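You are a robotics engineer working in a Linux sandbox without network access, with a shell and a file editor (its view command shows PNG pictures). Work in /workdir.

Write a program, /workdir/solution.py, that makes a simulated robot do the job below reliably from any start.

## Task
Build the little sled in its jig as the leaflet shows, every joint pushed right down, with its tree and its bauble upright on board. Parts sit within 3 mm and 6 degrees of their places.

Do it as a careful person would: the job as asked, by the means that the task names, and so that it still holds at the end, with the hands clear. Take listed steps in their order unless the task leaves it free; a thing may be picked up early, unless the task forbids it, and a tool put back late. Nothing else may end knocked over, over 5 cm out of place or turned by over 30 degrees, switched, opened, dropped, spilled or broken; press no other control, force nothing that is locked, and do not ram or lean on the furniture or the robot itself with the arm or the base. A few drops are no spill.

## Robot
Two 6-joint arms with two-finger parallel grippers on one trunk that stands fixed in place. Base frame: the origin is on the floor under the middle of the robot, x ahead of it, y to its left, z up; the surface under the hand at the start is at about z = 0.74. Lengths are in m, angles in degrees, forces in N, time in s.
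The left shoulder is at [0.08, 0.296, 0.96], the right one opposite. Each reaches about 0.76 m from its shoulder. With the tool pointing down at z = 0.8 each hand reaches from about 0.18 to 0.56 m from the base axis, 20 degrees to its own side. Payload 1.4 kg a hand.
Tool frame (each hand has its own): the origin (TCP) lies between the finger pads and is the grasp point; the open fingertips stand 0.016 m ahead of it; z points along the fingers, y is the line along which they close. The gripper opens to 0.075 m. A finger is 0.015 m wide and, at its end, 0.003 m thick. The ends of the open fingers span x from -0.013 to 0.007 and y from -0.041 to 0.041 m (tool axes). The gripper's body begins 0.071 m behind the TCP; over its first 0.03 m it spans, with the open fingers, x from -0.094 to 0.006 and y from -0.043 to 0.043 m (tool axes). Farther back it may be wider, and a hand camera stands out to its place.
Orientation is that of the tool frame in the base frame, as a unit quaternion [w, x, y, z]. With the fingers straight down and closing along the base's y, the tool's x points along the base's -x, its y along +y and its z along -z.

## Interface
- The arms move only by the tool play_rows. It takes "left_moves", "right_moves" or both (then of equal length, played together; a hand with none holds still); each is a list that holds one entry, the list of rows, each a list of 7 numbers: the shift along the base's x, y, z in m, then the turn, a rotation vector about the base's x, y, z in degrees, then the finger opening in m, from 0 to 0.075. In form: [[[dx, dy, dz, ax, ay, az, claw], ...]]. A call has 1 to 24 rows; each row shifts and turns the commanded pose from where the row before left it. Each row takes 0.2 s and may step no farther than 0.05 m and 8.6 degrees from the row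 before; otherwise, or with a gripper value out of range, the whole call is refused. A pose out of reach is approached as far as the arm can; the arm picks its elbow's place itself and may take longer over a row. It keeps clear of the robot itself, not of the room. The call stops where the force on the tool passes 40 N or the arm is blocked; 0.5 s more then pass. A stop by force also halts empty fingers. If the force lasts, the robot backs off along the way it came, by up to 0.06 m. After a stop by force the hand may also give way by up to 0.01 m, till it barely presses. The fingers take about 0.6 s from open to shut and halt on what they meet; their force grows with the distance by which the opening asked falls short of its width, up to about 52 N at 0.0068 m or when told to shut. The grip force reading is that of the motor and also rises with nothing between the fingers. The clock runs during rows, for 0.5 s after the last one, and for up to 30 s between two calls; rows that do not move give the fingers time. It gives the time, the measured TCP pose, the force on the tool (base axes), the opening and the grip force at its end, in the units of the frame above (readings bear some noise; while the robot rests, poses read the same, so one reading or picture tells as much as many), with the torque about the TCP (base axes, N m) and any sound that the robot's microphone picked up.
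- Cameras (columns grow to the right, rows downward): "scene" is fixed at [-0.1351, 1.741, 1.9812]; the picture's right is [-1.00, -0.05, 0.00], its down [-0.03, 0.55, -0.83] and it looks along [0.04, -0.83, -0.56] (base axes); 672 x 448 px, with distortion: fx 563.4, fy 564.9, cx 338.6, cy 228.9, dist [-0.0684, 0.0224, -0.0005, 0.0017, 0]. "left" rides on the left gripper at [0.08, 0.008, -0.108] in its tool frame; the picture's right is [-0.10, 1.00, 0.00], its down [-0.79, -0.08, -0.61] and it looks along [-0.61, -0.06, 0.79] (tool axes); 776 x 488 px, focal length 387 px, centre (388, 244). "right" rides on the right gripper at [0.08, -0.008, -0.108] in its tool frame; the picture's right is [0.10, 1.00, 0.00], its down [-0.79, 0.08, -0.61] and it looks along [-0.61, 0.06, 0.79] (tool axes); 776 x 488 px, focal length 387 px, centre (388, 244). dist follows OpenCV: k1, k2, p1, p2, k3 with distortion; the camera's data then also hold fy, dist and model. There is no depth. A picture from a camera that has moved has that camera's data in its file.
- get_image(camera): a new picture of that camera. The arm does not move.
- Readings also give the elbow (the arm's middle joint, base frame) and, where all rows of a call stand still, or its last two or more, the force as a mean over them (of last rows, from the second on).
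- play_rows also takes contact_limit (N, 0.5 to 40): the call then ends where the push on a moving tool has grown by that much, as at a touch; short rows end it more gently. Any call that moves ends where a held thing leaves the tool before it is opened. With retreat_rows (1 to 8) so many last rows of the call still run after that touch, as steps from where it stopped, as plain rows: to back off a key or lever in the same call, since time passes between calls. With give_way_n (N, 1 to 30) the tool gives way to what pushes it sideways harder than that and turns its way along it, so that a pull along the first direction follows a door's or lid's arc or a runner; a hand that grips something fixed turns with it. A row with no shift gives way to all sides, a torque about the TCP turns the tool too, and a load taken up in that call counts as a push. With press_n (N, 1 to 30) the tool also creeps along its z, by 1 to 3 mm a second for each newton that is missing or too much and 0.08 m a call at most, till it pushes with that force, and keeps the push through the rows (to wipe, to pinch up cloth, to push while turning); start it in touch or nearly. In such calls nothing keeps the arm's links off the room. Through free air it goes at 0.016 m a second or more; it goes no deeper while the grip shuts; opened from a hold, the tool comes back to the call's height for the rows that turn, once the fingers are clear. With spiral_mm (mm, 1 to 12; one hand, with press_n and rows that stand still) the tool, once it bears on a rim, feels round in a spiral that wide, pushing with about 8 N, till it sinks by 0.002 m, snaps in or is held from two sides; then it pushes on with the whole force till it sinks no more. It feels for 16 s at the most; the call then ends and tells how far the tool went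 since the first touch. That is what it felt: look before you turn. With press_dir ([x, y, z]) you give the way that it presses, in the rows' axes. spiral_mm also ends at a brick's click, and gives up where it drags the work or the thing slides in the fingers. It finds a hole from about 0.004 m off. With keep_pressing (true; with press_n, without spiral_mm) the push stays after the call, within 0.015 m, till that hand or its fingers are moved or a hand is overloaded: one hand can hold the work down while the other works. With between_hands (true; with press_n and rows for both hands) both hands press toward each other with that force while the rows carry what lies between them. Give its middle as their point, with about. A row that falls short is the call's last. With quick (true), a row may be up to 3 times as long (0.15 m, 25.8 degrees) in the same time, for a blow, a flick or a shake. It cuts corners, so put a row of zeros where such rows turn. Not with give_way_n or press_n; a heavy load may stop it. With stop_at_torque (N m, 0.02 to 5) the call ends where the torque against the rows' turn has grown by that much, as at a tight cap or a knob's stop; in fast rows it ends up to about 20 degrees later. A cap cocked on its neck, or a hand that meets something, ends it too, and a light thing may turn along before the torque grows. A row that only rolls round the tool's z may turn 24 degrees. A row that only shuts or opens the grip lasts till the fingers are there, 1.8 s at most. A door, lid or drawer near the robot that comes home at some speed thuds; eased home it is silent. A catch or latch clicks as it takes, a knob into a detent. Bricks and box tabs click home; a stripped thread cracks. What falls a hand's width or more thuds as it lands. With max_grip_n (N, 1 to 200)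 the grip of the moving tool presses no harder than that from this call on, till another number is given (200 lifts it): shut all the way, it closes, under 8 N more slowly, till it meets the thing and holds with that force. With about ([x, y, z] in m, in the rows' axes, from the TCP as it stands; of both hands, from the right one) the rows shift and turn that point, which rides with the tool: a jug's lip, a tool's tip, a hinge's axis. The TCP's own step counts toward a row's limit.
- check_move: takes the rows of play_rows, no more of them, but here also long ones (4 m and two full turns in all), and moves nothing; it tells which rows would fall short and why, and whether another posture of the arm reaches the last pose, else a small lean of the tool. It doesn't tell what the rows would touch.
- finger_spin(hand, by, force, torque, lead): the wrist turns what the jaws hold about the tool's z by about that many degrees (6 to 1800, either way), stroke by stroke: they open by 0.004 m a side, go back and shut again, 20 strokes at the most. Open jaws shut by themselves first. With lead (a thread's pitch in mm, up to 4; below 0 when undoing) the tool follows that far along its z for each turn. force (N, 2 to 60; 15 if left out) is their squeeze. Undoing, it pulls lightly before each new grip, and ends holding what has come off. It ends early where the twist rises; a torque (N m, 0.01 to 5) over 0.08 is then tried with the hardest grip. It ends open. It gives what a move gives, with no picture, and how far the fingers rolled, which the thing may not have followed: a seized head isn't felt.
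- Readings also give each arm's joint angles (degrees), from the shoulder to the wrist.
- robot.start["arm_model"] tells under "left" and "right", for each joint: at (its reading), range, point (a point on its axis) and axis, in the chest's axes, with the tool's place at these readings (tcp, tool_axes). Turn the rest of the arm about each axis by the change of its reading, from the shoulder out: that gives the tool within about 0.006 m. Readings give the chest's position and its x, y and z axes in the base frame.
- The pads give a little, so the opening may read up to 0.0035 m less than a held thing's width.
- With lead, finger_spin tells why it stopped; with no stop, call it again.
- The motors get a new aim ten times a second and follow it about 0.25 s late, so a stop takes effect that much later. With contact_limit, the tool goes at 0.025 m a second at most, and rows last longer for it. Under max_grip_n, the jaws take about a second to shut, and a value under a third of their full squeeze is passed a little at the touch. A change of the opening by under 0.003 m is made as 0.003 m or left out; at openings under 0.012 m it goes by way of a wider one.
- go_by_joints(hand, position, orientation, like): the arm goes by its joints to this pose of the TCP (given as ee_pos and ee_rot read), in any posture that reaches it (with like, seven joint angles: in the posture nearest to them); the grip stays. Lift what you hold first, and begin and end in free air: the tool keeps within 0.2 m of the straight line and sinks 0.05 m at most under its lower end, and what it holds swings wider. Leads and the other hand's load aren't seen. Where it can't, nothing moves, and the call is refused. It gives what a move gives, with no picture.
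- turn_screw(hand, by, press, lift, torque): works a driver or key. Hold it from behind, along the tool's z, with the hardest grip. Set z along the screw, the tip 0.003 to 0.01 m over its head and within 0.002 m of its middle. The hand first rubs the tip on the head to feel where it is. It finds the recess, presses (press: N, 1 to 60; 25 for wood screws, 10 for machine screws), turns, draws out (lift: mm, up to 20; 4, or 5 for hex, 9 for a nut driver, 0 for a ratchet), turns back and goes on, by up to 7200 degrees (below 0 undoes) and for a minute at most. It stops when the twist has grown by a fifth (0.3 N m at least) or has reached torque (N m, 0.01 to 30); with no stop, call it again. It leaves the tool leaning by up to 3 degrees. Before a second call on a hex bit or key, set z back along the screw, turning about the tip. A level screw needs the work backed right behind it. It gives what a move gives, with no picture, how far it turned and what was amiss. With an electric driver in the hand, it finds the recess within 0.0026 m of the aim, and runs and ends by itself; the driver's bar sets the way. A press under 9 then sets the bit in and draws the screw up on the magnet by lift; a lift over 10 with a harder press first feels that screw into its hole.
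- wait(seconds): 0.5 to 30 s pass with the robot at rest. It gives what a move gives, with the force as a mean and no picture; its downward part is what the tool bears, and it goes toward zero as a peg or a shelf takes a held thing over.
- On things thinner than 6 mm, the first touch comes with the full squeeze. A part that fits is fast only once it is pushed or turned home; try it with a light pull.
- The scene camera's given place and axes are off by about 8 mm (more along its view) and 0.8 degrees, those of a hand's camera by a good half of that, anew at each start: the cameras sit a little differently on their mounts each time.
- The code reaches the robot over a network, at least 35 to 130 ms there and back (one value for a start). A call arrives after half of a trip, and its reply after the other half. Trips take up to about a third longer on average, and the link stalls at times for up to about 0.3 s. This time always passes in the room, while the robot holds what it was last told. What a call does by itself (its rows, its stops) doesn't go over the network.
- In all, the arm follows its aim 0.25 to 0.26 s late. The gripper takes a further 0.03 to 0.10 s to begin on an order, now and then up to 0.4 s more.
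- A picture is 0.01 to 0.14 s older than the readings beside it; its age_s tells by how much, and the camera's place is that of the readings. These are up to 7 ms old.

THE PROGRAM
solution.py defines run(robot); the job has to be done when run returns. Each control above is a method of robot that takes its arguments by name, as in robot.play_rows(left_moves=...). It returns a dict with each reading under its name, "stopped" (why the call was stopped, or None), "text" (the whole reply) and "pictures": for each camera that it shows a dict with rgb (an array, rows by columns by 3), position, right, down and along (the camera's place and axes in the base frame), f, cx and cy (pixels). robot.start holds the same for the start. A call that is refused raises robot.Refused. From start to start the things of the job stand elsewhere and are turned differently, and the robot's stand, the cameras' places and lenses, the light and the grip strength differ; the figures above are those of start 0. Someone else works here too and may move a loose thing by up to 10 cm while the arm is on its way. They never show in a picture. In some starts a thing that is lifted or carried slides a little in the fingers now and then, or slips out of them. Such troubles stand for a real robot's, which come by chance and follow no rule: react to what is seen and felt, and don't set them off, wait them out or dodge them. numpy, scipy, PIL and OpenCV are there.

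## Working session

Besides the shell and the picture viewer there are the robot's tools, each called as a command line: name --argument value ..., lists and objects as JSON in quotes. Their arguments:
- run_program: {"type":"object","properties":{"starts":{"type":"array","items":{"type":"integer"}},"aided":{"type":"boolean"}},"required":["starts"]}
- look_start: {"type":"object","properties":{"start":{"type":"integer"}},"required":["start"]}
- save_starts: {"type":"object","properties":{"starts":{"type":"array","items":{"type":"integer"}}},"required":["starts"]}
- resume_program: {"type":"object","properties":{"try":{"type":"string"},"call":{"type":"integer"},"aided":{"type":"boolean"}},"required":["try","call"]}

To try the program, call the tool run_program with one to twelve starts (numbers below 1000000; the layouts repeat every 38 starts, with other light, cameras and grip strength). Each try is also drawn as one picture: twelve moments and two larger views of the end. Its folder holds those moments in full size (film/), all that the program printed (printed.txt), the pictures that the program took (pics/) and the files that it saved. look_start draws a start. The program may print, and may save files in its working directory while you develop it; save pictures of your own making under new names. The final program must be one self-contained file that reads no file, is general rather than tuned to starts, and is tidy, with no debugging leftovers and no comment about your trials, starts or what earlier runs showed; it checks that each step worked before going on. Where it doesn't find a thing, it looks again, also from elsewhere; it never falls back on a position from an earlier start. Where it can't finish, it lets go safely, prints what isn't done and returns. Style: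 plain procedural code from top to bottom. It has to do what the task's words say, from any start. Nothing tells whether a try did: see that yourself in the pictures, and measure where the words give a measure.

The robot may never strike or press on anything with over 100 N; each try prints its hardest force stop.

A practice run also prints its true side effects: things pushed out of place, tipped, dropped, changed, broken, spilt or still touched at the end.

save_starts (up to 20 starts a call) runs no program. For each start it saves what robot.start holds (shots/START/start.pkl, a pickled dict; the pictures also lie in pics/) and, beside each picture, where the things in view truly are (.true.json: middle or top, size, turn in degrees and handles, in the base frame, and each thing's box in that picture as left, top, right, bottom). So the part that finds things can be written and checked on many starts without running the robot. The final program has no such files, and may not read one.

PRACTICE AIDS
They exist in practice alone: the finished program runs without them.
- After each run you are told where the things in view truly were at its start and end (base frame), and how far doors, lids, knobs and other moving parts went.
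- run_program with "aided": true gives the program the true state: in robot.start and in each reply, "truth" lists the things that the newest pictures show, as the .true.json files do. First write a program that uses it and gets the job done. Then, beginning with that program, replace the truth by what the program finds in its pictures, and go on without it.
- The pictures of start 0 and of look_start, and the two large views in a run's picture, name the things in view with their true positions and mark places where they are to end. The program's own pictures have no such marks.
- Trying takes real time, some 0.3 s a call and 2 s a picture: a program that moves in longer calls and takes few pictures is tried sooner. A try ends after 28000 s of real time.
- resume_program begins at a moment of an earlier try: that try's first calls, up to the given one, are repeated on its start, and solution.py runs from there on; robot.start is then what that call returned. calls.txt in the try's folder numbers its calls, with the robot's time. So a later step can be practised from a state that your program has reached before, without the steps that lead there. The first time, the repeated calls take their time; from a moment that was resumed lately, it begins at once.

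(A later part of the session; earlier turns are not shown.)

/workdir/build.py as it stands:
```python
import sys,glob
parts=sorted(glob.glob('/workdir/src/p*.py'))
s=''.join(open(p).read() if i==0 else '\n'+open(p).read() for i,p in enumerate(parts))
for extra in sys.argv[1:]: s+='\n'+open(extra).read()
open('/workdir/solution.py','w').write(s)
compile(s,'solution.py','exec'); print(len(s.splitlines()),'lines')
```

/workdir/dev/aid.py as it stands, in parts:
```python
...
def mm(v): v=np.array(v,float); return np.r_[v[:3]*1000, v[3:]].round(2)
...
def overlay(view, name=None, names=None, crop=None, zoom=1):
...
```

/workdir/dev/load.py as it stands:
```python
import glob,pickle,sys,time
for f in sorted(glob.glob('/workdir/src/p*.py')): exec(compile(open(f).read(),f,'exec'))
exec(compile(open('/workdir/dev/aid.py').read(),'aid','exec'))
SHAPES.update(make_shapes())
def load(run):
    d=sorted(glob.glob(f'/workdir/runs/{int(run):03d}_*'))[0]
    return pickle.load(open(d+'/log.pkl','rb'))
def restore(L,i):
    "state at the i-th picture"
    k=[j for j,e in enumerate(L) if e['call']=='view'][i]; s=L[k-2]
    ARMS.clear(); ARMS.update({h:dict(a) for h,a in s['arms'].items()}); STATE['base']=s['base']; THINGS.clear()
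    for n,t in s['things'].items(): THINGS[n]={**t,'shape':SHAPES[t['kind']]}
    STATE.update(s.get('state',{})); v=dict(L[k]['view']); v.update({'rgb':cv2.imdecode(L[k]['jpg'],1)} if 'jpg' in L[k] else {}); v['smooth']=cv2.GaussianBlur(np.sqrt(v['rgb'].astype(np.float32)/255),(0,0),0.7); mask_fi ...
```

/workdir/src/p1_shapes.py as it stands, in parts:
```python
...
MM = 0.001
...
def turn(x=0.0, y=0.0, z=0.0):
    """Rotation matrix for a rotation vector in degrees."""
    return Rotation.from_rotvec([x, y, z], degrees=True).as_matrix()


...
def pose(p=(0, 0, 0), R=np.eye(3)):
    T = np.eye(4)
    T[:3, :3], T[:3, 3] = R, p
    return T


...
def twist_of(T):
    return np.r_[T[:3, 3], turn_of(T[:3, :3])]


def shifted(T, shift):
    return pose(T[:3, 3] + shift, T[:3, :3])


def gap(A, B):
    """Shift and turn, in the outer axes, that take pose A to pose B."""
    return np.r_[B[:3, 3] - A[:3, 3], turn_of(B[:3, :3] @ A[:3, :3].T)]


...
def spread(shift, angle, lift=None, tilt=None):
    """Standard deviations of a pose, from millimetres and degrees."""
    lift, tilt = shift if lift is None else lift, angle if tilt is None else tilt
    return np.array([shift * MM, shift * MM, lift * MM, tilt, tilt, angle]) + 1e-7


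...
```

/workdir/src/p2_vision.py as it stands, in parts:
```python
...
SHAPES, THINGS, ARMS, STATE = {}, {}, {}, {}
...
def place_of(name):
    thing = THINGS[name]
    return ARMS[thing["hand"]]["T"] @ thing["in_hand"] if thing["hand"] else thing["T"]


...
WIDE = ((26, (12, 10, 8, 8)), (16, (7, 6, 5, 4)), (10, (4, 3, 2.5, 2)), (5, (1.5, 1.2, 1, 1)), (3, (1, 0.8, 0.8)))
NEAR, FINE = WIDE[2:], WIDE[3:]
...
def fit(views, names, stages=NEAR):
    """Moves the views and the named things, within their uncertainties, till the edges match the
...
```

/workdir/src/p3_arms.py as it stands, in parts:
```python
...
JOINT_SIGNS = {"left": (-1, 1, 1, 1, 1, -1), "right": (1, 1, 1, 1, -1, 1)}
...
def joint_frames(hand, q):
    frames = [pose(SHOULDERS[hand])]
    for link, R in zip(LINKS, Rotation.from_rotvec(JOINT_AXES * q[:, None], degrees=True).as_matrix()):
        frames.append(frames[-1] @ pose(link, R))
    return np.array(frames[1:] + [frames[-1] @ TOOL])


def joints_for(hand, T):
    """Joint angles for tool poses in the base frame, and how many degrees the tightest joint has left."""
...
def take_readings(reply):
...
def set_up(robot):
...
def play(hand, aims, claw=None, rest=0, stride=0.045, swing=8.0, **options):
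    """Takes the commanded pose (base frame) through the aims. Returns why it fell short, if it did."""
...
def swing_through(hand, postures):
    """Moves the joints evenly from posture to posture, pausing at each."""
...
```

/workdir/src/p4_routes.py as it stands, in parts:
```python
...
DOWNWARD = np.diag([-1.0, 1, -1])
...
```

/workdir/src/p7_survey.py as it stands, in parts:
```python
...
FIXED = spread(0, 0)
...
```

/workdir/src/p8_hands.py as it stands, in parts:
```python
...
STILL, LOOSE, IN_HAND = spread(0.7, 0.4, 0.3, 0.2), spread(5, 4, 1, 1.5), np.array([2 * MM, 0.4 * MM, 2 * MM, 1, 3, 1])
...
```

```bash
cd /workdir; cat > dev/fr2.py <<'E'
import pickle,numpy as np,sys,glob
np.set_printoptions(suppress=True,linewidth=200,precision=2)
for d in sorted(glob.glob('runs/%s_*'%sys.argv[1])):
    o=pickle.load(open(d+'/out.pkl','rb')); print(d)
    for j in range(5):
        R=[(a,q) for t,a,q,n in o if t=='step%d'%j]
        print('j',j,'lead',np.array([(a-q)[j] for a,q in R]))
        if j in (1,2): print('    lead next',np.array([(a-q)[j+1] for a,q in R]))
    for t,a,q,n in o:
        if t[:4]!='step' and (d.endswith('t3') or t[0]=='d'): print(t,a-q)
E
python3 dev/fr2.py 016
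```

```text
runs/016_start11
j 0 lead [ 0.06  0.04 -0.01  0.01 -0.    0.01 -0.12 -0.11 -0.11 -0.13 -0.15 -0.12 -0.05  0.   -0.21  0.01 -0.1  -0.05  0.01  0.12  0.24  0.29  0.21  0.23]
j 1 lead [ 0.12  0.13  0.16  0.45  0.43  0.74  0.64  0.2  -0.17 -0.3  -0.38 -0.49 -0.72 -0.49 -0.54 -0.71 -0.06 -0.21 -0.14  0.11  0.24 -0.23  0.01  0.27]
    lead next [-0.35 -0.25 -0.1  -0.44 -0.42 -0.64 -0.77 -0.14  0.32  0.31  0.17  0.05  0.57  0.21  0.15  0.29 -0.28 -0.35 -0.19 -0.34 -0.4   0.46  0.32 -0.4 ]
j 2 lead [-0.07 -0.06 -0.29 -0.17  0.08 -0.29 -0.35 -0.06 -0.06  0.47  0.31  0.46  0.47  0.29  0.06 -0.12 -0.14 -0.04 -0.01 -0.13 -0.15 -0.26 -0.38 -0.49]
    lead next [-0.25  0.08  0.26  0.   -0.05  0.28  0.15  0.02 -0.08 -0.35 -0.29 -0.31 -0.51 -0.37 -0.07 -0.06 -0.01 -0.23 -0.07  0.17  0.14  0.17  0.29  0.14]
j 3 lead [ 0.3   0.41  0.38  0.26  0.67  0.34  0.17 -0.    0.06 -0.08 -0.29 -0.15 -0.55 -0.09 -0.4  -0.58 -0.06 -0.26 -0.04  0.05  0.23  0.41  0.41  0.44]
j 4 lead [ 0.3   0.21  0.41  0.2   0.41  0.3   0.09 -0.1   0.1  -0.1   0.1  -0.21  0.   -0.2  -0.1  -0.29 -0.2   0.01  0.1   0.29  0.02  0.2   0.4   0.21]
dither0 [ 0.05 -0.05  0.06 -0.27 -0.1   0.14]
dither0 [-0.02  0.09 -0.4   0.32  0.13 -0.04]
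dither0 [ 0.02 -0.07  0.51 -0.48 -0.14  0.07]
dither0 [-0.02  0.05 -0.12 -0.06  0.07  0.1 ]
dither0 [ 0.04 -0.07  0.08 -0.12 -0.05  0.04]
dither1 [-0.07 -0.16  0.2  -0.19  0.16 -0.09]
dither1 [ 0.02  0.01  0.07  0.02  0.05 -0.07]
dither1 [-0.12 -0.25 -0.01  0.18  0.02  0.01]
dither1 [ 0.04  0.3  -0.27  0.16  0.01  0.05]
dither1 [ 0.02  0.09 -0.2   0.13  0.06  0.16]
dither2 [-0.04 -0.04  0.04 -0.02  0.06  0.05]
dither2 [ 0.03  0.04 -0.12 -0.02  0.15 -0.07]
dither2 [-0.04  0.55 -0.47  0.43  0.08  0.12]
dither2 [ 0.01  0.    0.12 -0.24  0.14  0.06]
dither2 [ 0.09 -0.02 -0.16  0.2   0.18 -0.07]
dither3 [ 0.   -0.2   0.25 -0.15 -0.09  0.01]
dither3 [-0.01  0.17 -0.26 -0.03  0.1  -0.05]
dither3 [ 0.12 -0.15 -0.08  0.17  0.18  0.07]
dither3 [-0.01  0.17 -0.1   0.09 -0.03 -0.03]
dither3 [-0.   -0.01 -0.15 -0.01  0.04 -0.1 ]
runs/016_start3
j 0 lead [ 0.29  0.18  0.08  0.18  0.05  0.02 -0.11 -0.11 -0.2  -0.18 -0.17 -0.23 -0.23 -0.33 -0.3  -0.38 -0.29 -0.35 -0.22  0.12  0.06  0.05  0.07  0.1 ]
j 1 lead [ 0.09  0.28  0.19  0.5   0.19  0.19  0.08 -0.09 -0.23 -0.44 -0.11 -0.27 -0.47 -0.69 -0.79 -0.56 -0.37 -0.7  -0.5  -0.12 -0.11  0.22  0.42  0.41]
    lead next [ 0.04 -0.08 -0.04 -0.4  -0.01  0.1   0.05  0.1   0.21  0.17 -0.25  0.08  0.14  0.3   0.5   0.24  0.2   0.38  0.32 -0.19  0.07 -0.34 -0.59 -0.35]
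j 2 lead [ 0.22  0.41 -0.11  0.1  -0.08 -0.34  0.28  0.22  0.16  0.29 -0.23 -0.11 -0.14 -0.05 -0.05  0.04 -0.16 -0.25  0.03 -0.24 -0.36 -0.05 -0.31 -0.13]
    lead next [-0.32 -0.26  0.15 -0.18  0.16  0.37 -0.35 -0.04 -0.18 -0.36  0.2  -0.09 -0.03 -0.29 -0.24 -0.23  0.15 -0.07  0.07  0.11  0.37  0.1   0.31  0.19]
j 3 lead [ 0.4  -0.37  0.13 -0.46 -0.23  0.4   0.07 -0.22 -0.49 -0.31 -0.2  -0.4  -0.41 -0.15 -0.42 -0.33 -0.54 -0.39 -0.08 -0.01  0.03  0.19 -0.03  0.17]
j 4 lead [ 0.3   0.21  0.41  0.21  0.29  0.5   0.3   0.11 -0.1   0.11 -0.1  -0.01 -0.19 -0.1  -0.31 -0.09 -0.4   0.01  0.21  0.2   0.01  0.19  0.41  0.31]
rand [-0.09  0.32  0.09 -0.07  0.53 -0.3 ]
again [-0.07  0.34  0.07 -0.06  0.53 -0.18]
rand [-0.38 -0.06  0.17  0.    0.12 -0.01]
again [-0.16 -0.02  0.16 -0.12  0.13 -0.08]
rand [-0.17 -0.53  0.67 -0.71  0.23 -0.45]
again [-0.18 -0.52  0.67 -0.73  0.24 -0.46]
rand [-0.09 -0.58  0.57 -0.5   0.31 -0.02]
again [-0.09 -0.58  0.55 -0.48  0.31 -0.02]
rand [-0.16 -0.43  0.31 -0.28  0.04 -0.2 ]
again [-0.02 -0.26  0.07 -0.1   0.05 -0.16]
rand [ 0.36  0.16  0.04  0.14  0.05 -0.15]
again [ 0.17  0.05  0.15  0.04  0.05 -0.14]
rand [-0.11 -0.28  0.02 -0.24  0.05 -0.02]
again [-0.13 -0.3  -0.01 -0.2   0.05 -0.03]
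rand [ 0.07  0.14 -0.22 -0.04  0.22 -0.03]
again [ 0.01  0.16 -0.22 -0.05  0.33 -0.08]
rand [ 0.05  0.2   0.16 -0.34  0.32 -0.2 ]
again [ 0.07  0.32 -0.01 -0.19  0.32 -0.18]
rand [ 0.09  0.08 -0.69  0.44 -0.27 -0.03]
again [ 0.09  0.05 -0.7   0.47 -0.27 -0.03]
dither0 [-0.07 -0.04  0.54 -0.47  0.2  -0.18]
dither0 [-0.08 -0.19  0.05 -0.05  0.02 -0.1 ]
dither0 [-0.08 -0.19  0.25 -0.31  0.16 -0.14]
dither0 [-0.01 -0.08  0.16 -0.21  0.06  0.02]
dither0 [ 0.   -0.14 -0.06 -0.02  0.04  0.  ]
dither1 [ 0.12  0.04  0.04 -0.22 -0.14  0.21]
dither1 [-0.07 -0.15  0.09 -0.05  0.15 -0.16]
dither1 [ 0.07  0.01  0.14 -0.23 -0.18 -0.  ]
dither1 [-0.15  0.05 -0.12  0.07  0.3  -0.24]
dither1 [-0.13 -0.11  0.44 -0.51  0.07 -0.09]
dither2 [-0.04 -0.33  0.32 -0.21  0.16 -0.05]
dither2 [-0.14 -0.16  0.08 -0.13  0.14 -0.04]
dither2 [ 0.03  0.17 -0.71  0.35 -0.01 -0.1 ]
dither2 [-0.   -0.15 -0.03 -0.04  0.14  0.05]
dither2 [-0.11 -0.04 -0.09 -0.04  0.18 -0.07]
dither3 [-0.04  0.01 -0.18  0.17  0.22 -0.13]
dither3 [-0.09  0.12 -0.24  0.2   0.1  -0.04]
dither3 [ 0.07  0.02  0.12 -0.1   0.17  0.12]
dither3 [-0.02  0.25 -0.5   0.41 -0.03 -0.14]
dither3 [-0.16  0.01 -0.25  0.18  0.35 -0.15]
```

```bash
cd /workdir; cat > dev/fr3.py <<'E'
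exec(open('/workdir/dev/load.py').read())
L=load(16); o=pickle.load(open(sorted(glob.glob('runs/016_*'))[0]+'/out.pkl','rb'))
R={e['n']:e['r'] for e in L if 'n' in e}
h='left'
for t,a,q,n in o:
    if t in ('step1','step2'):
        r=R[n]; qr=(np.delete(r[h+'_joint angles'],2)-(0,0,90,0,90,0))*JOINT_SIGNS[h]
        A=joint_frames(h,a)[-1]; w,x,y,z=r[h+'_ee_rot']
        print(t,'lead raw',(a-qr).round(2)[:4],'ik',(a-q).round(2)[:4],'cart',mm(gap(joint_frames(h,q)[-1],A)).round(1),'fk-pos',((joint_frames(h,qr)[-1][:3,3]-r[h+'_ee_pos'])*1000).round(1), r[h+'_contact_force'])
print(R[20]['text'])
E
python3 dev/fr3.py
```

```text
step1 lead raw [ 0.17  0.14 -0.34  0.24] ik [ 0.23  0.12 -0.35  0.27] cart [0.9 1.5 0.7 0.  0.  0.1] fk-pos [0.1 0.4 0.2] [0.3, -1.0, 0.4]
step1 lead raw [ 0.17  0.24 -0.54  0.34] ik [ 0.22  0.13 -0.25  0.17] cart [0.9 1.5 0.2 0.  0.  0.1] fk-pos [-0.3  0.5 -0.5] [0.5, -2.1, 0.4]
step1 lead raw [ 0.07  0.24 -0.24 -0.06] ik [ 0.15  0.16 -0.1  -0.12] cart [ 1.3  1.  -0.7  0.1 -0.1  0.1] fk-pos [-0.1  0.7 -0. ] [-1.2, 0.0, 0.5]
step1 lead raw [ 0.17  0.44 -0.44  0.24] ik [ 0.17  0.45 -0.44  0.24] cart [ 1.2  1.2 -1.2  0.2  0.2  0.2] fk-pos [ 0. -0. -0.] [0.4, -0.1, 1.4]
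step1 lead raw [ 0.07  0.44 -0.54  0.24] ik [ 0.1   0.43 -0.42  0.14] cart [ 1.4  0.6 -1.1  0.1  0.1  0.1] fk-pos [ 0.   0.2 -0.4] [-1.1, 0.8, 0.4]
step1 lead raw [ 0.07  0.74 -0.64  0.44] ik [ 0.13  0.74 -0.64  0.44] cart [ 0.9  1.  -2.3  0.3  0.5  0.1] fk-pos [0.2 0.4 0. ] [0.3, -0.9, -0.5]
step1 lead raw [ 0.07  0.54 -0.54  0.34] ik [ 0.07  0.64 -0.77  0.48] cart [ 1.2  0.4 -1.   0.2  0.3  0.1] fk-pos [ 0.4 -0.1  0.4] [-0.6, -0.1, -0.5]
step1 lead raw [ 0.07  0.14 -0.04  0.04] ik [ 0.09  0.2  -0.14  0.09] cart [ 0.5  0.9 -0.8  0.1  0.1  0.1] fk-pos [0.3 0.1 0.1] [0.3, -0.8, 0.3]
step1 lead raw [ 0.07 -0.16  0.26 -0.26] ik [ 0.08 -0.17  0.32 -0.31] cart [ 0.3  0.8 -0.3  0.  -0.2  0.1] fk-pos [-0.   0.1 -0.2] [-3.3, 1.8, -0.8]
step1 lead raw [ 0.17 -0.26  0.26 -0.36] ik [ 0.11 -0.3   0.31 -0.35] cart [ 0.7  0.9  0.7 -0.  -0.4  0.2] fk-pos [-0.3 -0.4  0.1] [-0.3, -0.4, -0.2]
step1 lead raw [ 0.07 -0.26 -0.04 -0.06] ik [ 0.06 -0.38  0.17 -0.13] cart [ 0.3  0.6  1.9 -0.  -0.4  0.1] fk-pos [-0.5  0.1 -0. ] [2.2, -0.5, 0.9]
step1 lead raw [ 0.07 -0.46  0.06 -0.26] ik [ 0.08 -0.49  0.05 -0.21] cart [ 1.2  0.5  3.2 -0.1 -0.6  0.1] fk-pos [-0.1  0.1  0.3] [0.2, -0.6, -0.8]
step1 lead raw [-0.03 -0.66  0.36 -0.36] ik [ 0.04 -0.72  0.57 -0.5 ] cart [ 0.1  0.2  2.5 -0.2 -0.6  0.1] fk-pos [-0.1  0.5 -0.5] [4.2, -2.6, 0.3]
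step1 lead raw [ 0.07 -0.46  0.26 -0.26] ik [ 0.1  -0.49  0.21 -0.17] cart [ 0.4  0.8  2.5 -0.1 -0.5  0.2] fk-pos [-0.   0.2  0.5] [1.3, -1.4, 0.0]
step1 lead raw [-0.03 -0.56  0.16 -0.16] ik [ 0.   -0.54  0.15 -0.17] cart [ 0.4  0.1  3.1 -0.1 -0.6  0.1] fk-pos [ 0.1  0.2 -0.1] [-4.0, 0.1, -0.7]
step1 lead raw [ 0.17 -0.66  0.16 -0.36] ik [ 0.09 -0.71  0.29 -0.43] cart [ 1.2  0.5  3.7 -0.2 -0.8  0.3] fk-pos [-0.4 -0.5 -0.2] [0.6, -0.7, -0.9]
step1 lead raw [-0.03 -0.06 -0.34  0.24] ik [-0.04 -0.06 -0.28  0.19] cart [ 0.6  0.2  1.6  0.2 -0.2  0.2] fk-pos [-0.  -0.1 -0.2] [1.7, -0.7, 0.6]
step1 lead raw [-0.03 -0.26 -0.24  0.04] ik [ 0.05 -0.21 -0.35  0.1 ] cart [ 1.4  0.3  3.  -0.  -0.5  0.2] fk-pos [0.4 0.5 0.2] [1.0, -0.8, -0.5]
step1 lead raw [-0.03 -0.06 -0.34  0.04] ik [ 0.04 -0.14 -0.19 -0.02] cart [ 1.2  0.3  1.8  0.  -0.4  0.2] fk-pos [-0.1  0.6 -0.1] [0.7, 0.0, 0.7]
step1 lead raw [-0.03  0.14 -0.44  0.24] ik [-0.07  0.11 -0.34  0.18] cart [ 0.7 -0.2  0.8  0.1 -0.1  0.1] fk-pos [-0.2 -0.2 -0.2] [3.8, -1.6, 1.4]
step1 lead raw [-0.03  0.24 -0.44  0.34] ik [ 0.05  0.24 -0.4   0.3 ] cart [0.7 0.8 0.1 0.2 0.1 0. ] fk-pos [ 0.2  0.6 -0.2] [-0.6, 0.7, 0.6]
step1 lead raw [ 0.07 -0.16  0.26 -0.26] ik [ 0.06 -0.23  0.46 -0.38] cart [-0.1  0.4 -0.4 -0.1 -0.1  0.2] fk-pos [-0.3  0.  -0.4] [-1.1, 0.4, -0.1]
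step1 lead raw [ 0.07  0.04  0.16 -0.06] ik [ 0.03  0.01  0.32 -0.18] cart [-0.5  0.4 -1.5  0.   0.1  0.2] fk-pos [-0.2 -0.2 -0.5] [1.0, -0.3, 0.9]
step1 lead raw [ 0.07  0.24 -0.44  0.24] ik [ 0.03  0.27 -0.4   0.18] cart [ 0.9 -0.2 -0.1 -0.   0.   0.2] fk-pos [-0.  -0.3 -0.4] [0.9, -1.1, 0.5]
step2 lead raw [ 0.07  0.14 -0.14 -0.16] ik [-0.02  0.18 -0.07 -0.25] cart [ 1.4 -0.2 -0.9  0.1 -0.2  0.2] fk-pos [-0.1 -0.7 -0.5] [-1.1, 0.3, -1.1]
step2 lead raw [0.07 0.14 0.06 0.04] ik [ 0.05  0.22 -0.06  0.08] cart [ 0.   0.6 -1.3  0.2  0.2  0.2] fk-pos [ 0.3 -0.2 -0. ] [0.8, 0.3, 0.8]
step2 lead raw [ 0.07  0.24 -0.34  0.24] ik [ 0.07  0.18 -0.29  0.26] cart [0.4 0.6 0.  0.1 0.1 0.2] fk-pos [-0.2  0.1  0.2] [1.7, -1.7, 0.4]
step2 lead raw [ 0.07  0.14 -0.14 -0.06] ik [ 0.03  0.12 -0.17  0.  ] cart [ 1.   0.4 -0.1  0.1 -0.1  0.3] fk-pos [-0.2 -0.2  0.3] [-2.4, 1.1, -0.5]
step2 lead raw [-0.03  0.14  0.06 -0.06] ik [ 0.    0.12  0.08 -0.05] cart [ 0.   0.5 -1.2  0.2  0.1  0.2] fk-pos [0.  0.2 0.1] [-0.5, 0.3, 0.3]
step2 lead raw [ 0.07  0.14 -0.24  0.24] ik [ 0.01  0.17 -0.29  0.28] cart [0.3 0.4 0.1 0.2 0.1 0.3] fk-pos [-0.1 -0.5  0.1] [-0.2, -0.4, 1.1]
step2 lead raw [-0.03  0.14 -0.34  0.14] ik [-0.03  0.15 -0.35  0.15] cart [ 0.9 -0.1  0.5  0.1 -0.1  0.2] fk-pos [ 0. -0.  0.] [-0.5, 0.6, -0.7]
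step2 lead raw [-0.03  0.04  0.06 -0.06] ik [-0.07  0.09 -0.06  0.02] cart [ 0.2 -0.1 -0.4  0.2 -0.   0.2] fk-pos [ 0.1 -0.4  0.2] [-0.4, 0.1, -0.2]
step2 lead raw [-0.03  0.04  0.06 -0.16] ik [-0.06  0.1  -0.06 -0.08] cart [ 0.6 -0.3 -0.4  0.1 -0.1  0.2] fk-pos [ 0.1 -0.3  0.2] [-1.5, 0.6, -0.4]
step2 lead raw [ 0.07 -0.06  0.36 -0.26] ik [ 0.02 -0.07  0.47 -0.35] cart [-0.3  0.7 -1.6  0.2 -0.   0.3] fk-pos [-0.2 -0.3 -0.4] [1.9, -0.7, 0.0]
step2 lead raw [-0.03 -0.06  0.36 -0.36] ik [-0.02 -0.07  0.31 -0.29] cart [ 0.1  0.3 -0.9  0.1 -0.1  0.2] fk-pos [-0.   0.1  0.3] [-1.8, 0.3, -0.4]
step2 lead raw [ 0.07 -0.06  0.46 -0.36] ik [ 0.03 -0.09  0.46 -0.31] cart [-0.3  0.8 -1.4  0.2 -0.   0.3] fk-pos [-0.2 -0.2  0.3] [4.3, -0.6, 1.1]
step2 lead raw [-0.13 -0.26  0.56 -0.56] ik [-0.11 -0.21  0.47 -0.51] cart [ 0.1 -0.4 -0.6  0.  -0.3  0.1] fk-pos [0.2 0.1 0.1] [-4.4, 1.3, -1.8]
step2 lead raw [ 0.07 -0.16  0.26 -0.36] ik [ 0.07 -0.17  0.29 -0.37] cart [ 0.7  0.6 -0.1  0.  -0.3  0.1] fk-pos [-0. -0. -0.] [1.5, -1.0, -0.4]
step2 lead raw [-0.03 -0.16 -0.14  0.04] ik [ 0.01 -0.24  0.06 -0.07] cart [ 0.3  0.3  1.4  0.  -0.3  0. ] fk-pos [-0.2  0.4 -0.3] [1.4, 0.5, 0.4]
step2 lead raw [ 0.07 -0.16 -0.14 -0.06] ik [ 0.03 -0.17 -0.12 -0.06] cart [ 1.   0.2  1.7 -0.  -0.4  0.1] fk-pos [-0.1 -0.3  0. ] [0.0, 0.3, 0.1]
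step2 lead raw [-0.03 -0.16 -0.24  0.04] ik [-0.04 -0.2  -0.14 -0.01] cart [ 0.7 -0.2  2.  -0.  -0.4  0. ] fk-pos [-0.2  0.  -0.1] [-3.4, 0.4, 0.1]
step2 lead raw [-0.03 -0.16 -0.14 -0.16] ik [ 0.02 -0.17 -0.04 -0.23] cart [ 1.3 -0.1  1.5 -0.1 -0.5  0. ] fk-pos [ 0.1  0.3 -0.3] [0.2, -0.4, -0.6]
step2 lead raw [ 0.07 -0.06  0.06 -0.16] ik [ 0.06 -0.07 -0.01 -0.07] cart [ 0.6  0.6  0.6  0.  -0.2  0.1] fk-pos [-0.1 -0.1  0.4] [0.4, -0.7, -0.7]
step2 lead raw [ 0.17 -0.06  0.06  0.04] ik [ 0.18  0.   -0.13  0.17] cart [0.4 1.6 0.5 0.1 0.  0.2] fk-pos [ 0.3 -0.   0.4] [1.7, -1.4, 0.4]
step2 lead raw [ 0.17 -0.06 -0.14  0.14] ik [ 0.15 -0.04 -0.15  0.14] cart [ 0.6  1.3  0.9  0.1 -0.1  0.2] fk-pos [ 0.  -0.2 -0.1] [-0.2, 0.6, -0.9]
step2 lead raw [-0.03  0.04 -0.24  0.14] ik [-0.01  0.04 -0.26  0.17] cart [ 0.6  0.3  0.9  0.1 -0.1  0.1] fk-pos [0.  0.2 0.2] [2.1, -0.6, -0.2]
step2 lead raw [-0.03  0.04 -0.34  0.24] ik [-0.03  0.04 -0.38  0.29] cart [ 0.5  0.1  1.4  0.1 -0.1  0.1] fk-pos [-0.  -0.   0.2] [1.2, -1.0, 0.0]
step2 lead raw [-0.13  0.04 -0.34  0.04] ik [-0.09  0.1  -0.49  0.14] cart [ 1.4 -0.7  1.5  0.1 -0.3  0. ] fk-pos [0.3 0.2 0.3] [-4.8, 2.3, -1.5]
time_s: 17.1
left_ee_pos: [0.4476, 0.143, 0.9308]
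left_ee_rot: [0.104, 0.009, 0.994, -0.001]
left_contact_force: [3.4, -2.3, 1.0]
left_torque: [0.01, 0.01, -0.05]
left_width: 0.0749
left_finger_force: 0.1
left_joint angles: [21.6, 31.9, 0.0, 73.9, 63.0, 94.2, 20.2]
left_elbow: [0.2081, 0.2409, 1.1839]
right_ee_pos: [0.2727, -0.0053, 0.9579]
right_ee_rot: [0.001, -0.002, 1.0, 0.0]
right_contact_force: [-0.1, -0.7, 0.3]
right_torque: [-0.01, -0.04, 0.0]
right_width: 0.0749
right_finger_force: 0.1
right_joint angles: [49.0, 26.7, 0.0, 76.5, 76.7, 90.1, 48.9]
right_elbow: [0.1509, -0.1952, 1.1959]
left joints allow a turn about the tool's z of: [80.0, -100.0]
chest position: [-0.0001, -0.0002, 0.9601]
chest axes: [[1.0, 0.0, 0.0], [0.0, 1.0, 0.0], [0.0, 0.0, 1.0]]
```

```bash
cd /workdir; cat > exp/e9.py <<'E'
def go(robot):
    set_up(robot); h='left'; arm=ARMS[h]
    P=lambda q: joint_frames(h,q)[-1]
    T0=pose((0.45,0.15,0.93),turn(y=-12)@DOWNWARD)
    swing_through(h,[joints_for(h,T0)[0]])
    for ax in range(3):
        X=[];F=[]
        for a in list(range(1,25)):
            play(h,[shifted(T0,np.eye(3)[ax]*a*0.25*MM)],rest=3); X.append(mm(gap(T0,arm['read']))[:3]); F.append(arm['force'])
        print('axis',ax); print(np.array(X).T.round(1)); print(np.array(F).T.round(1))
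        play(h,[shifted(T0,-np.eye(3)[(ax+1)%3]*4*MM),T0],rest=3)
    X=[]
    play(h,[shifted(T0,np.array([5,5,5])*MM)]); X.append(mm(gap(T0,arm['read']))[:3])
    for i in range(6): take_readings(robot.wait(seconds=0.5*2**(i//2))); X.append(mm(gap(T0,arm['read']))[:3])
    for i in range(6): play(h,[],rest=1); X.append(mm(gap(T0,arm['read']))[:3])
    print(np.array(X).T.round(1))
E
python3 build.py dev/aid.py exp/e9.py
```

```text
1812 lines
```

run_program --starts '[3]'

```text
start 3: the program ran to its end; ended at 126 s after 89 calls; force stops 0; side effects: none; picture: runs/017_start3/film.png
truly, at the start (base frame, m): sled runner middle [0.459, 0.228, 0.778], turned -94.0 degrees; sled runner middle [0.456, 0.183, 0.778], turned -94.0 degrees; cross bearer middle [0.313, 0.247, 0.756], turned 91.0 degrees; cross bearer middle [0.46, 0.31, 0.76], turned -94.0 degrees; backrest middle [0.539, 0.305, 0.784], turned -94.0 degrees; narrow slat middle [0.393, -0.106, 0.756], turned -103.0 degrees; narrow slat middle [0.366, -0.223, 0.756], turned -103.0 degrees; wide slat middle [0.379, -0.165, 0.756], turned -103.0 degrees; tow bar middle [0.58, -0.176, 0.748], turned 94.0 degrees; small bauble middle [0.635, -0.161, 0.772], turned 156.0 degrees; mini yarn tree middle [0.583, -0.274, 0.777], turned 8.0 degrees; green mailer left front ear middle [0.305, -0.463, 0.741], turned to -0.0 degrees (shut 90.0, open 0.0); green mailer left outer wall middle [0.375, -0.445, 0.741], turned to -0.0 degrees (shut 90.0, open 0.0); green mailer left wall top middle [0.375, -0.41, 0.741], turned to -0.0 degrees (shut 90.0, open 0.0); green mailer left inner wall middle [0.375, -0.376, 0.741], turned to -0.0 degrees (shut 90.0, open 0.0); green mailer front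 wall middle [0.303, -0.58, 0.741], turned to -0.0 degrees (shut 90.0, open 0.0)
truly, at the end (base frame, m): sled runner middle [0.459, 0.228, 0.778], turned -94.0 degrees; sled runner middle [0.456, 0.183, 0.778], turned -94.0 degrees; cross bearer middle [0.313, 0.247, 0.756], turned 91.0 degrees; cross bearer middle [0.46, 0.31, 0.76], turned -94.0 degrees; backrest middle [0.539, 0.305, 0.784], turned -94.0 degrees; narrow slat middle [0.393, -0.106, 0.756], turned -103.0 degrees; narrow slat middle [0.366, -0.223, 0.756], turned -103.0 degrees; wide slat middle [0.379, -0.165, 0.756], turned -103.0 degrees; tow bar middle [0.58, -0.176, 0.748], turned 94.0 degrees; small bauble middle [0.635, -0.161, 0.772], turned 156.0 degrees; mini yarn tree middle [0.583, -0.274, 0.777], turned 8.0 degrees; green mailer left front ear middle [0.305, -0.463, 0.741], turned to -0.0 degrees (shut 90.0, open 0.0); slotted rack middle [0.472, 0.267, 0.745], turned -94.0 degrees; green mailer left outer wall middle [0.375, -0.445, 0.741], turned to -0.0 degrees (shut 90.0, open 0.0); green mailer left wall top middle [0.375, -0.41, 0.741], turned to -0.0 degrees (shut 90.0, open 0.0); green mailer left inner wall middle [0.375, -0.376, 0.741], turned to -0.0 degrees (shut 90.0, open 0.0)
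truly, parts that move: green mailer left front ear turns from 90 (shut) to 0 (open) degrees: -0 at the start, -0 to -0 on the way, -0 at the end; green mailer left outer wall turns from 90 (shut) to 0 (open) degrees: -0 at the start, -0 to -0 on the way, -0 at the end; green mailer left wall top turns from 90 (shut) to 0 (open) degrees: -0 at the start, -0 to -0 on the way, -0 at the end; green mailer left inner wall turns from 90 (shut) to 0 (open) degrees: -0 at the start, -0 to -0 on the way, -0 at the end; green mailer front wall turns from 90 (shut) to 0 (open) degrees: -0 at the start, -0 to -0 on the way, -0 at the end
axis 0
[[-0.9 -0.9 -0.7 -0.7 -0.5 -0.1 -0.1  0.   0.   0.   1.   1.   1.4  2.3  2.3  2.4  2.4  3.7  4.1  4.5  4.5  4.6  4.6  5.1]
 [-2.4 -2.3 -2.  -1.9 -1.9 -1.2 -1.1 -1.1 -1.1 -1.1 -1.5 -1.4 -1.2 -0.5 -0.5 -0.5 -0.5 -0.5 -0.7 -1.  -0.9 -0.9 -0.8 -0.5]
 [ 0.1  0.1  0.1  0.1  0.   0.2  0.2  0.2  0.2  0.2  1.1  1.1  0.6  1.4  1.4  1.4  1.4  1.4  1.5  1.2  1.1  1.1  1.2  1.3]]
[[ 1.2  0.5 -0.5  0.2 -1.4 -1.1 -0.6 -0.4 -0.7 -1.9 -1.2 -2.3 -0.8 -0.8 -0.9 -1.2 -1.6 -1.4 -1.1 -2.5 -1.5 -1.  -1.3 -1.5]
 [-0.9 -0.5  0.4 -0.7  0.1  0.   0.1  0.6 -0.2 -0.1  1.2  0.5  0.6 -0.3  0.1  1.2 -0.5  0.9  0.5  1.1 -0.2  0.1  0.7  1.2]
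 [-0.1  0.2  0.4  0.4  0.2 -0.7  0.2 -1.   0.   0.1  0.  -0.6 -0.3 -0.9 -0.7 -0.5 -0.5 -0.7 -0.6 -0.5  0.  -0.3 -0.3 -0.1]]
axis 1
[[-1.2 -1.2 -1.  -1.  -1.  -0.9 -1.5 -1.5 -1.5 -1.1 -1.2 -0.9 -0.8 -0.5 -0.4 -0.4 -0.1 -0.1 -0.1 -0.8 -0.9 -0.9 -0.7 -0.7]
 [-0.2 -0.2  0.3  0.3  0.3  0.8  1.2  1.2  1.2  2.1  2.2  2.5  2.3  3.3  3.4  3.4  4.2  4.2  4.3  5.2  5.2  5.3  6.7  6.7]
 [-2.2 -2.2 -2.2 -2.2 -2.2 -2.2 -2.1 -2.  -2.  -2.2 -2.  -2.  -1.8 -1.8 -1.8 -1.7 -1.9 -1.9 -1.9 -1.3 -1.3 -1.3 -1.  -1. ]]
[[ 0.6  1.3  1.1  0.7  1.2  0.5  0.   0.5  0.7  1.2  0.  -0.8  3.1  0.6  0.9  0.   1.3  0.4  0.   1.3  0.9  2.4  1.   0.2]
 [-0.4 -0.6 -1.  -0.2 -1.8 -0.9 -0.1 -1.4  0.2  0.3 -0.3 -0.1 -1.6 -0.4 -0.7  0.7  0.5  0.  -1.  -1.4  0.2 -0.8 -0.2  0. ]
 [ 0.5  0.4  0.1  0.6 -0.5  0.  -0.2 -0.5  0.   0.6 -1.3 -0.8 -0.1 -0.8  0.  -0.4 -0.3 -0.6  0.2 -0.3  0.  -0.6 -0.5  0.3]]
axis 2
[[ 0.2  0.5  0.5 -0.2 -0.1 -0.1 -0.1 -0.1  0.   0.   0.   0.   0.   0.  -0.1 -0.3 -0.2 -0.2 -0.2 -0.2 -0.2 -0.5 -0.5  0. ]
 [ 1.9  1.7  1.7  1.4  1.6  1.6  1.6  1.5  1.5  1.5  1.4  1.4  1.4  1.3  1.2  1.7  1.7  1.6  1.6  1.6  1.6  1.8  1.8  1.7]
 [ 1.1  1.3  1.3  1.5  1.6  1.6  1.6  1.6  1.7  1.7  2.7  2.8  2.8  2.8  2.8  3.8  3.9  3.9  3.9  3.9  3.9  4.3  4.3  5.4]]
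[[-1.  -0.9 -0.7 -0.6 -0.6 -0.5 -0.9  0.1 -1.9 -0.9 -0.2 -1.6 -0.7 -0.3  1.  -0.4 -0.2 -0.7 -0.1  0.  -1.1 -1.5 -1.1 -0.8]
 [ 0.6  0.1 -0.1  0.7 -0.8 -0.2  0.  -0.2  0.   0.8 -0.3  0.3 -0.2  0.1 -0.2  0.9  0.4  0.9  0.3 -0.1  0.5 -0.5  0.  -0.1]
 [-0.1 -0.1 -0.4  0.  -0.7  0.2  0.  -0.2 -0.1  0.1 -0.2 -0.3  0.3 -1.1 -0.5 -0.1  0.7  0.  -0.3 -0.7 -0.6 -0.8  0.  -0.3]]
[[4.4 4.4 4.5 4.5 4.5 4.6 4.6 4.6 4.6 4.6 4.7 4.7 4.7]
 [5.4 5.3 5.3 5.4 5.4 5.4 5.5 5.5 5.5 5.5 5.5 5.5 5.5]
 [5.3 5.4 5.4 5.4 5.4 5.4 5.4 5.4 5.4 5.3 5.3 5.3 5.3]]
```

```bash
cd /workdir; cat > dev/t20.py <<'E'
exec(open('/workdir/dev/load.py').read())
L=load(sys.argv[1]); K=[j for j,e in enumerate(L) if e['call']=='view']
n0=int(sys.argv[2]); i=[i for i,k in enumerate(K) if L[k-1]['n']>=n0][0]
v1=restore(L,i); v2=restore(L,i+1)
print(L[K[i]-1]['n'],v1['hand'],v2['hand'],[n for n,t in THINGS.items() if t['hand']])
for v in (v1,v2): v['joints']=ARMS[v['hand']]['joints']
names=[n for n in THINGS if n.split()[0] in ('jig','runner','bearer')]
for rep in range(3):
    for n in names: THINGS[n]['sd']=FIXED if n=='jig' else IN_HAND if THINGS[n]['hand'] else spread(2,3)
    r=fit([v1,v2],names,WIDE[1:] if rep==0 else NEAR)
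    for v in (v1,v2): ARMS[v['hand']]['T']=v['T']
    print({n:(round(r[n][0],2),mm(twist_of(place_of(n))).round(1).tolist()) for n in names[1:]})
a=overlay(v1,zoom=2); b=overlay(v2,zoom=3,crop=(230,20,560,300))
cv2.imwrite('/tmp/a.jpg',a); cv2.imwrite('/tmp/b.jpg',b)
E
grep -n "get_image" runs/015_start3/calls.txt | sed -n '50,75p' | cut -c1-80 | tr '\n' ';'; python3 dev/t20.py 15 324
```

```text
197:197 232.5 s get_image;203:203 238.0 s get_image;213:213 251.8 s get_image;214:214 251.9 s get_image;220:220 257.8 s get_image;221:221 258.0 s get_image;227:227 263.4 s get_image;228:228 263.6 s get_image;234:234 269.0 s get_image;235:235 269.2 s get_image;241:241 274.6 s get_image;242:242 274.8 s get_image;264:264 300.8 s get_image;265:265 300.9 s get_image;270:270 306.6 s get_image;271:271 306.8 s get_image;275:275 318.7 s get_image;279:279 322.4 s get_image;285:285 327.9 s get_image;295:295 341.9 s get_image;296:296 342.1 s get_image;302:302 348.1 s get_image;303:303 348.3 s get_image;325:325 371.9 s get_image;326:326 372.0 s get_image;331:331 377.3 s get_image;325 left right ['bearer 2']
{'runner 1': (np.float64(0.82), [0.0, 40.2, 8.2, 4.7, -0.1, -0.0]), 'runner 2': (np.float64(0.89), [-0.9, -39.8, 8.3, 4.6, 0.1, 0.0]), 'bearer 1': (np.float64(0.71), [54.1, 2.1, 40.6, 6.6, 0.8, 0.2]), 'bearer 2': (np.float64(0.8), [-53.6, -3.5, 48.6, -0.7, 0.6, 179.8])}
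{'runner 1': (np.float64(0.82), [-0.0, 40.2, 8.2, 4.8, -0.1, -0.0]), 'runner 2': (np.float64(0.89), [-0.9, -39.8, 8.3, 4.8, 0.0, -0.0]), 'bearer 1': (np.float64(0.76), [53.6, 1.6, 41.3, 7.1, 0.3, 0.5]), 'bearer 2': (np.float64(0.8), [-53.6, -3.6, 48.6, -0.7, 0.5, 179.8])}
{'runner 1': (np.float64(0.82), [-0.0, 40.2, 8.3, 4.8, -0.1, -0.0]), 'runner 2': (np.float64(0.89), [-0.9, -39.7, 8.4, 4.8, 0.0, -0.0]), 'bearer 1': (np.float64(0.76), [53.4, 0.9, 41.5, 6.9, 0.3, 0.3]), 'bearer 2': (np.float64(0.81), [-53.6, -3.6, 48.7, -0.8, 0.4, 179.9])}
```

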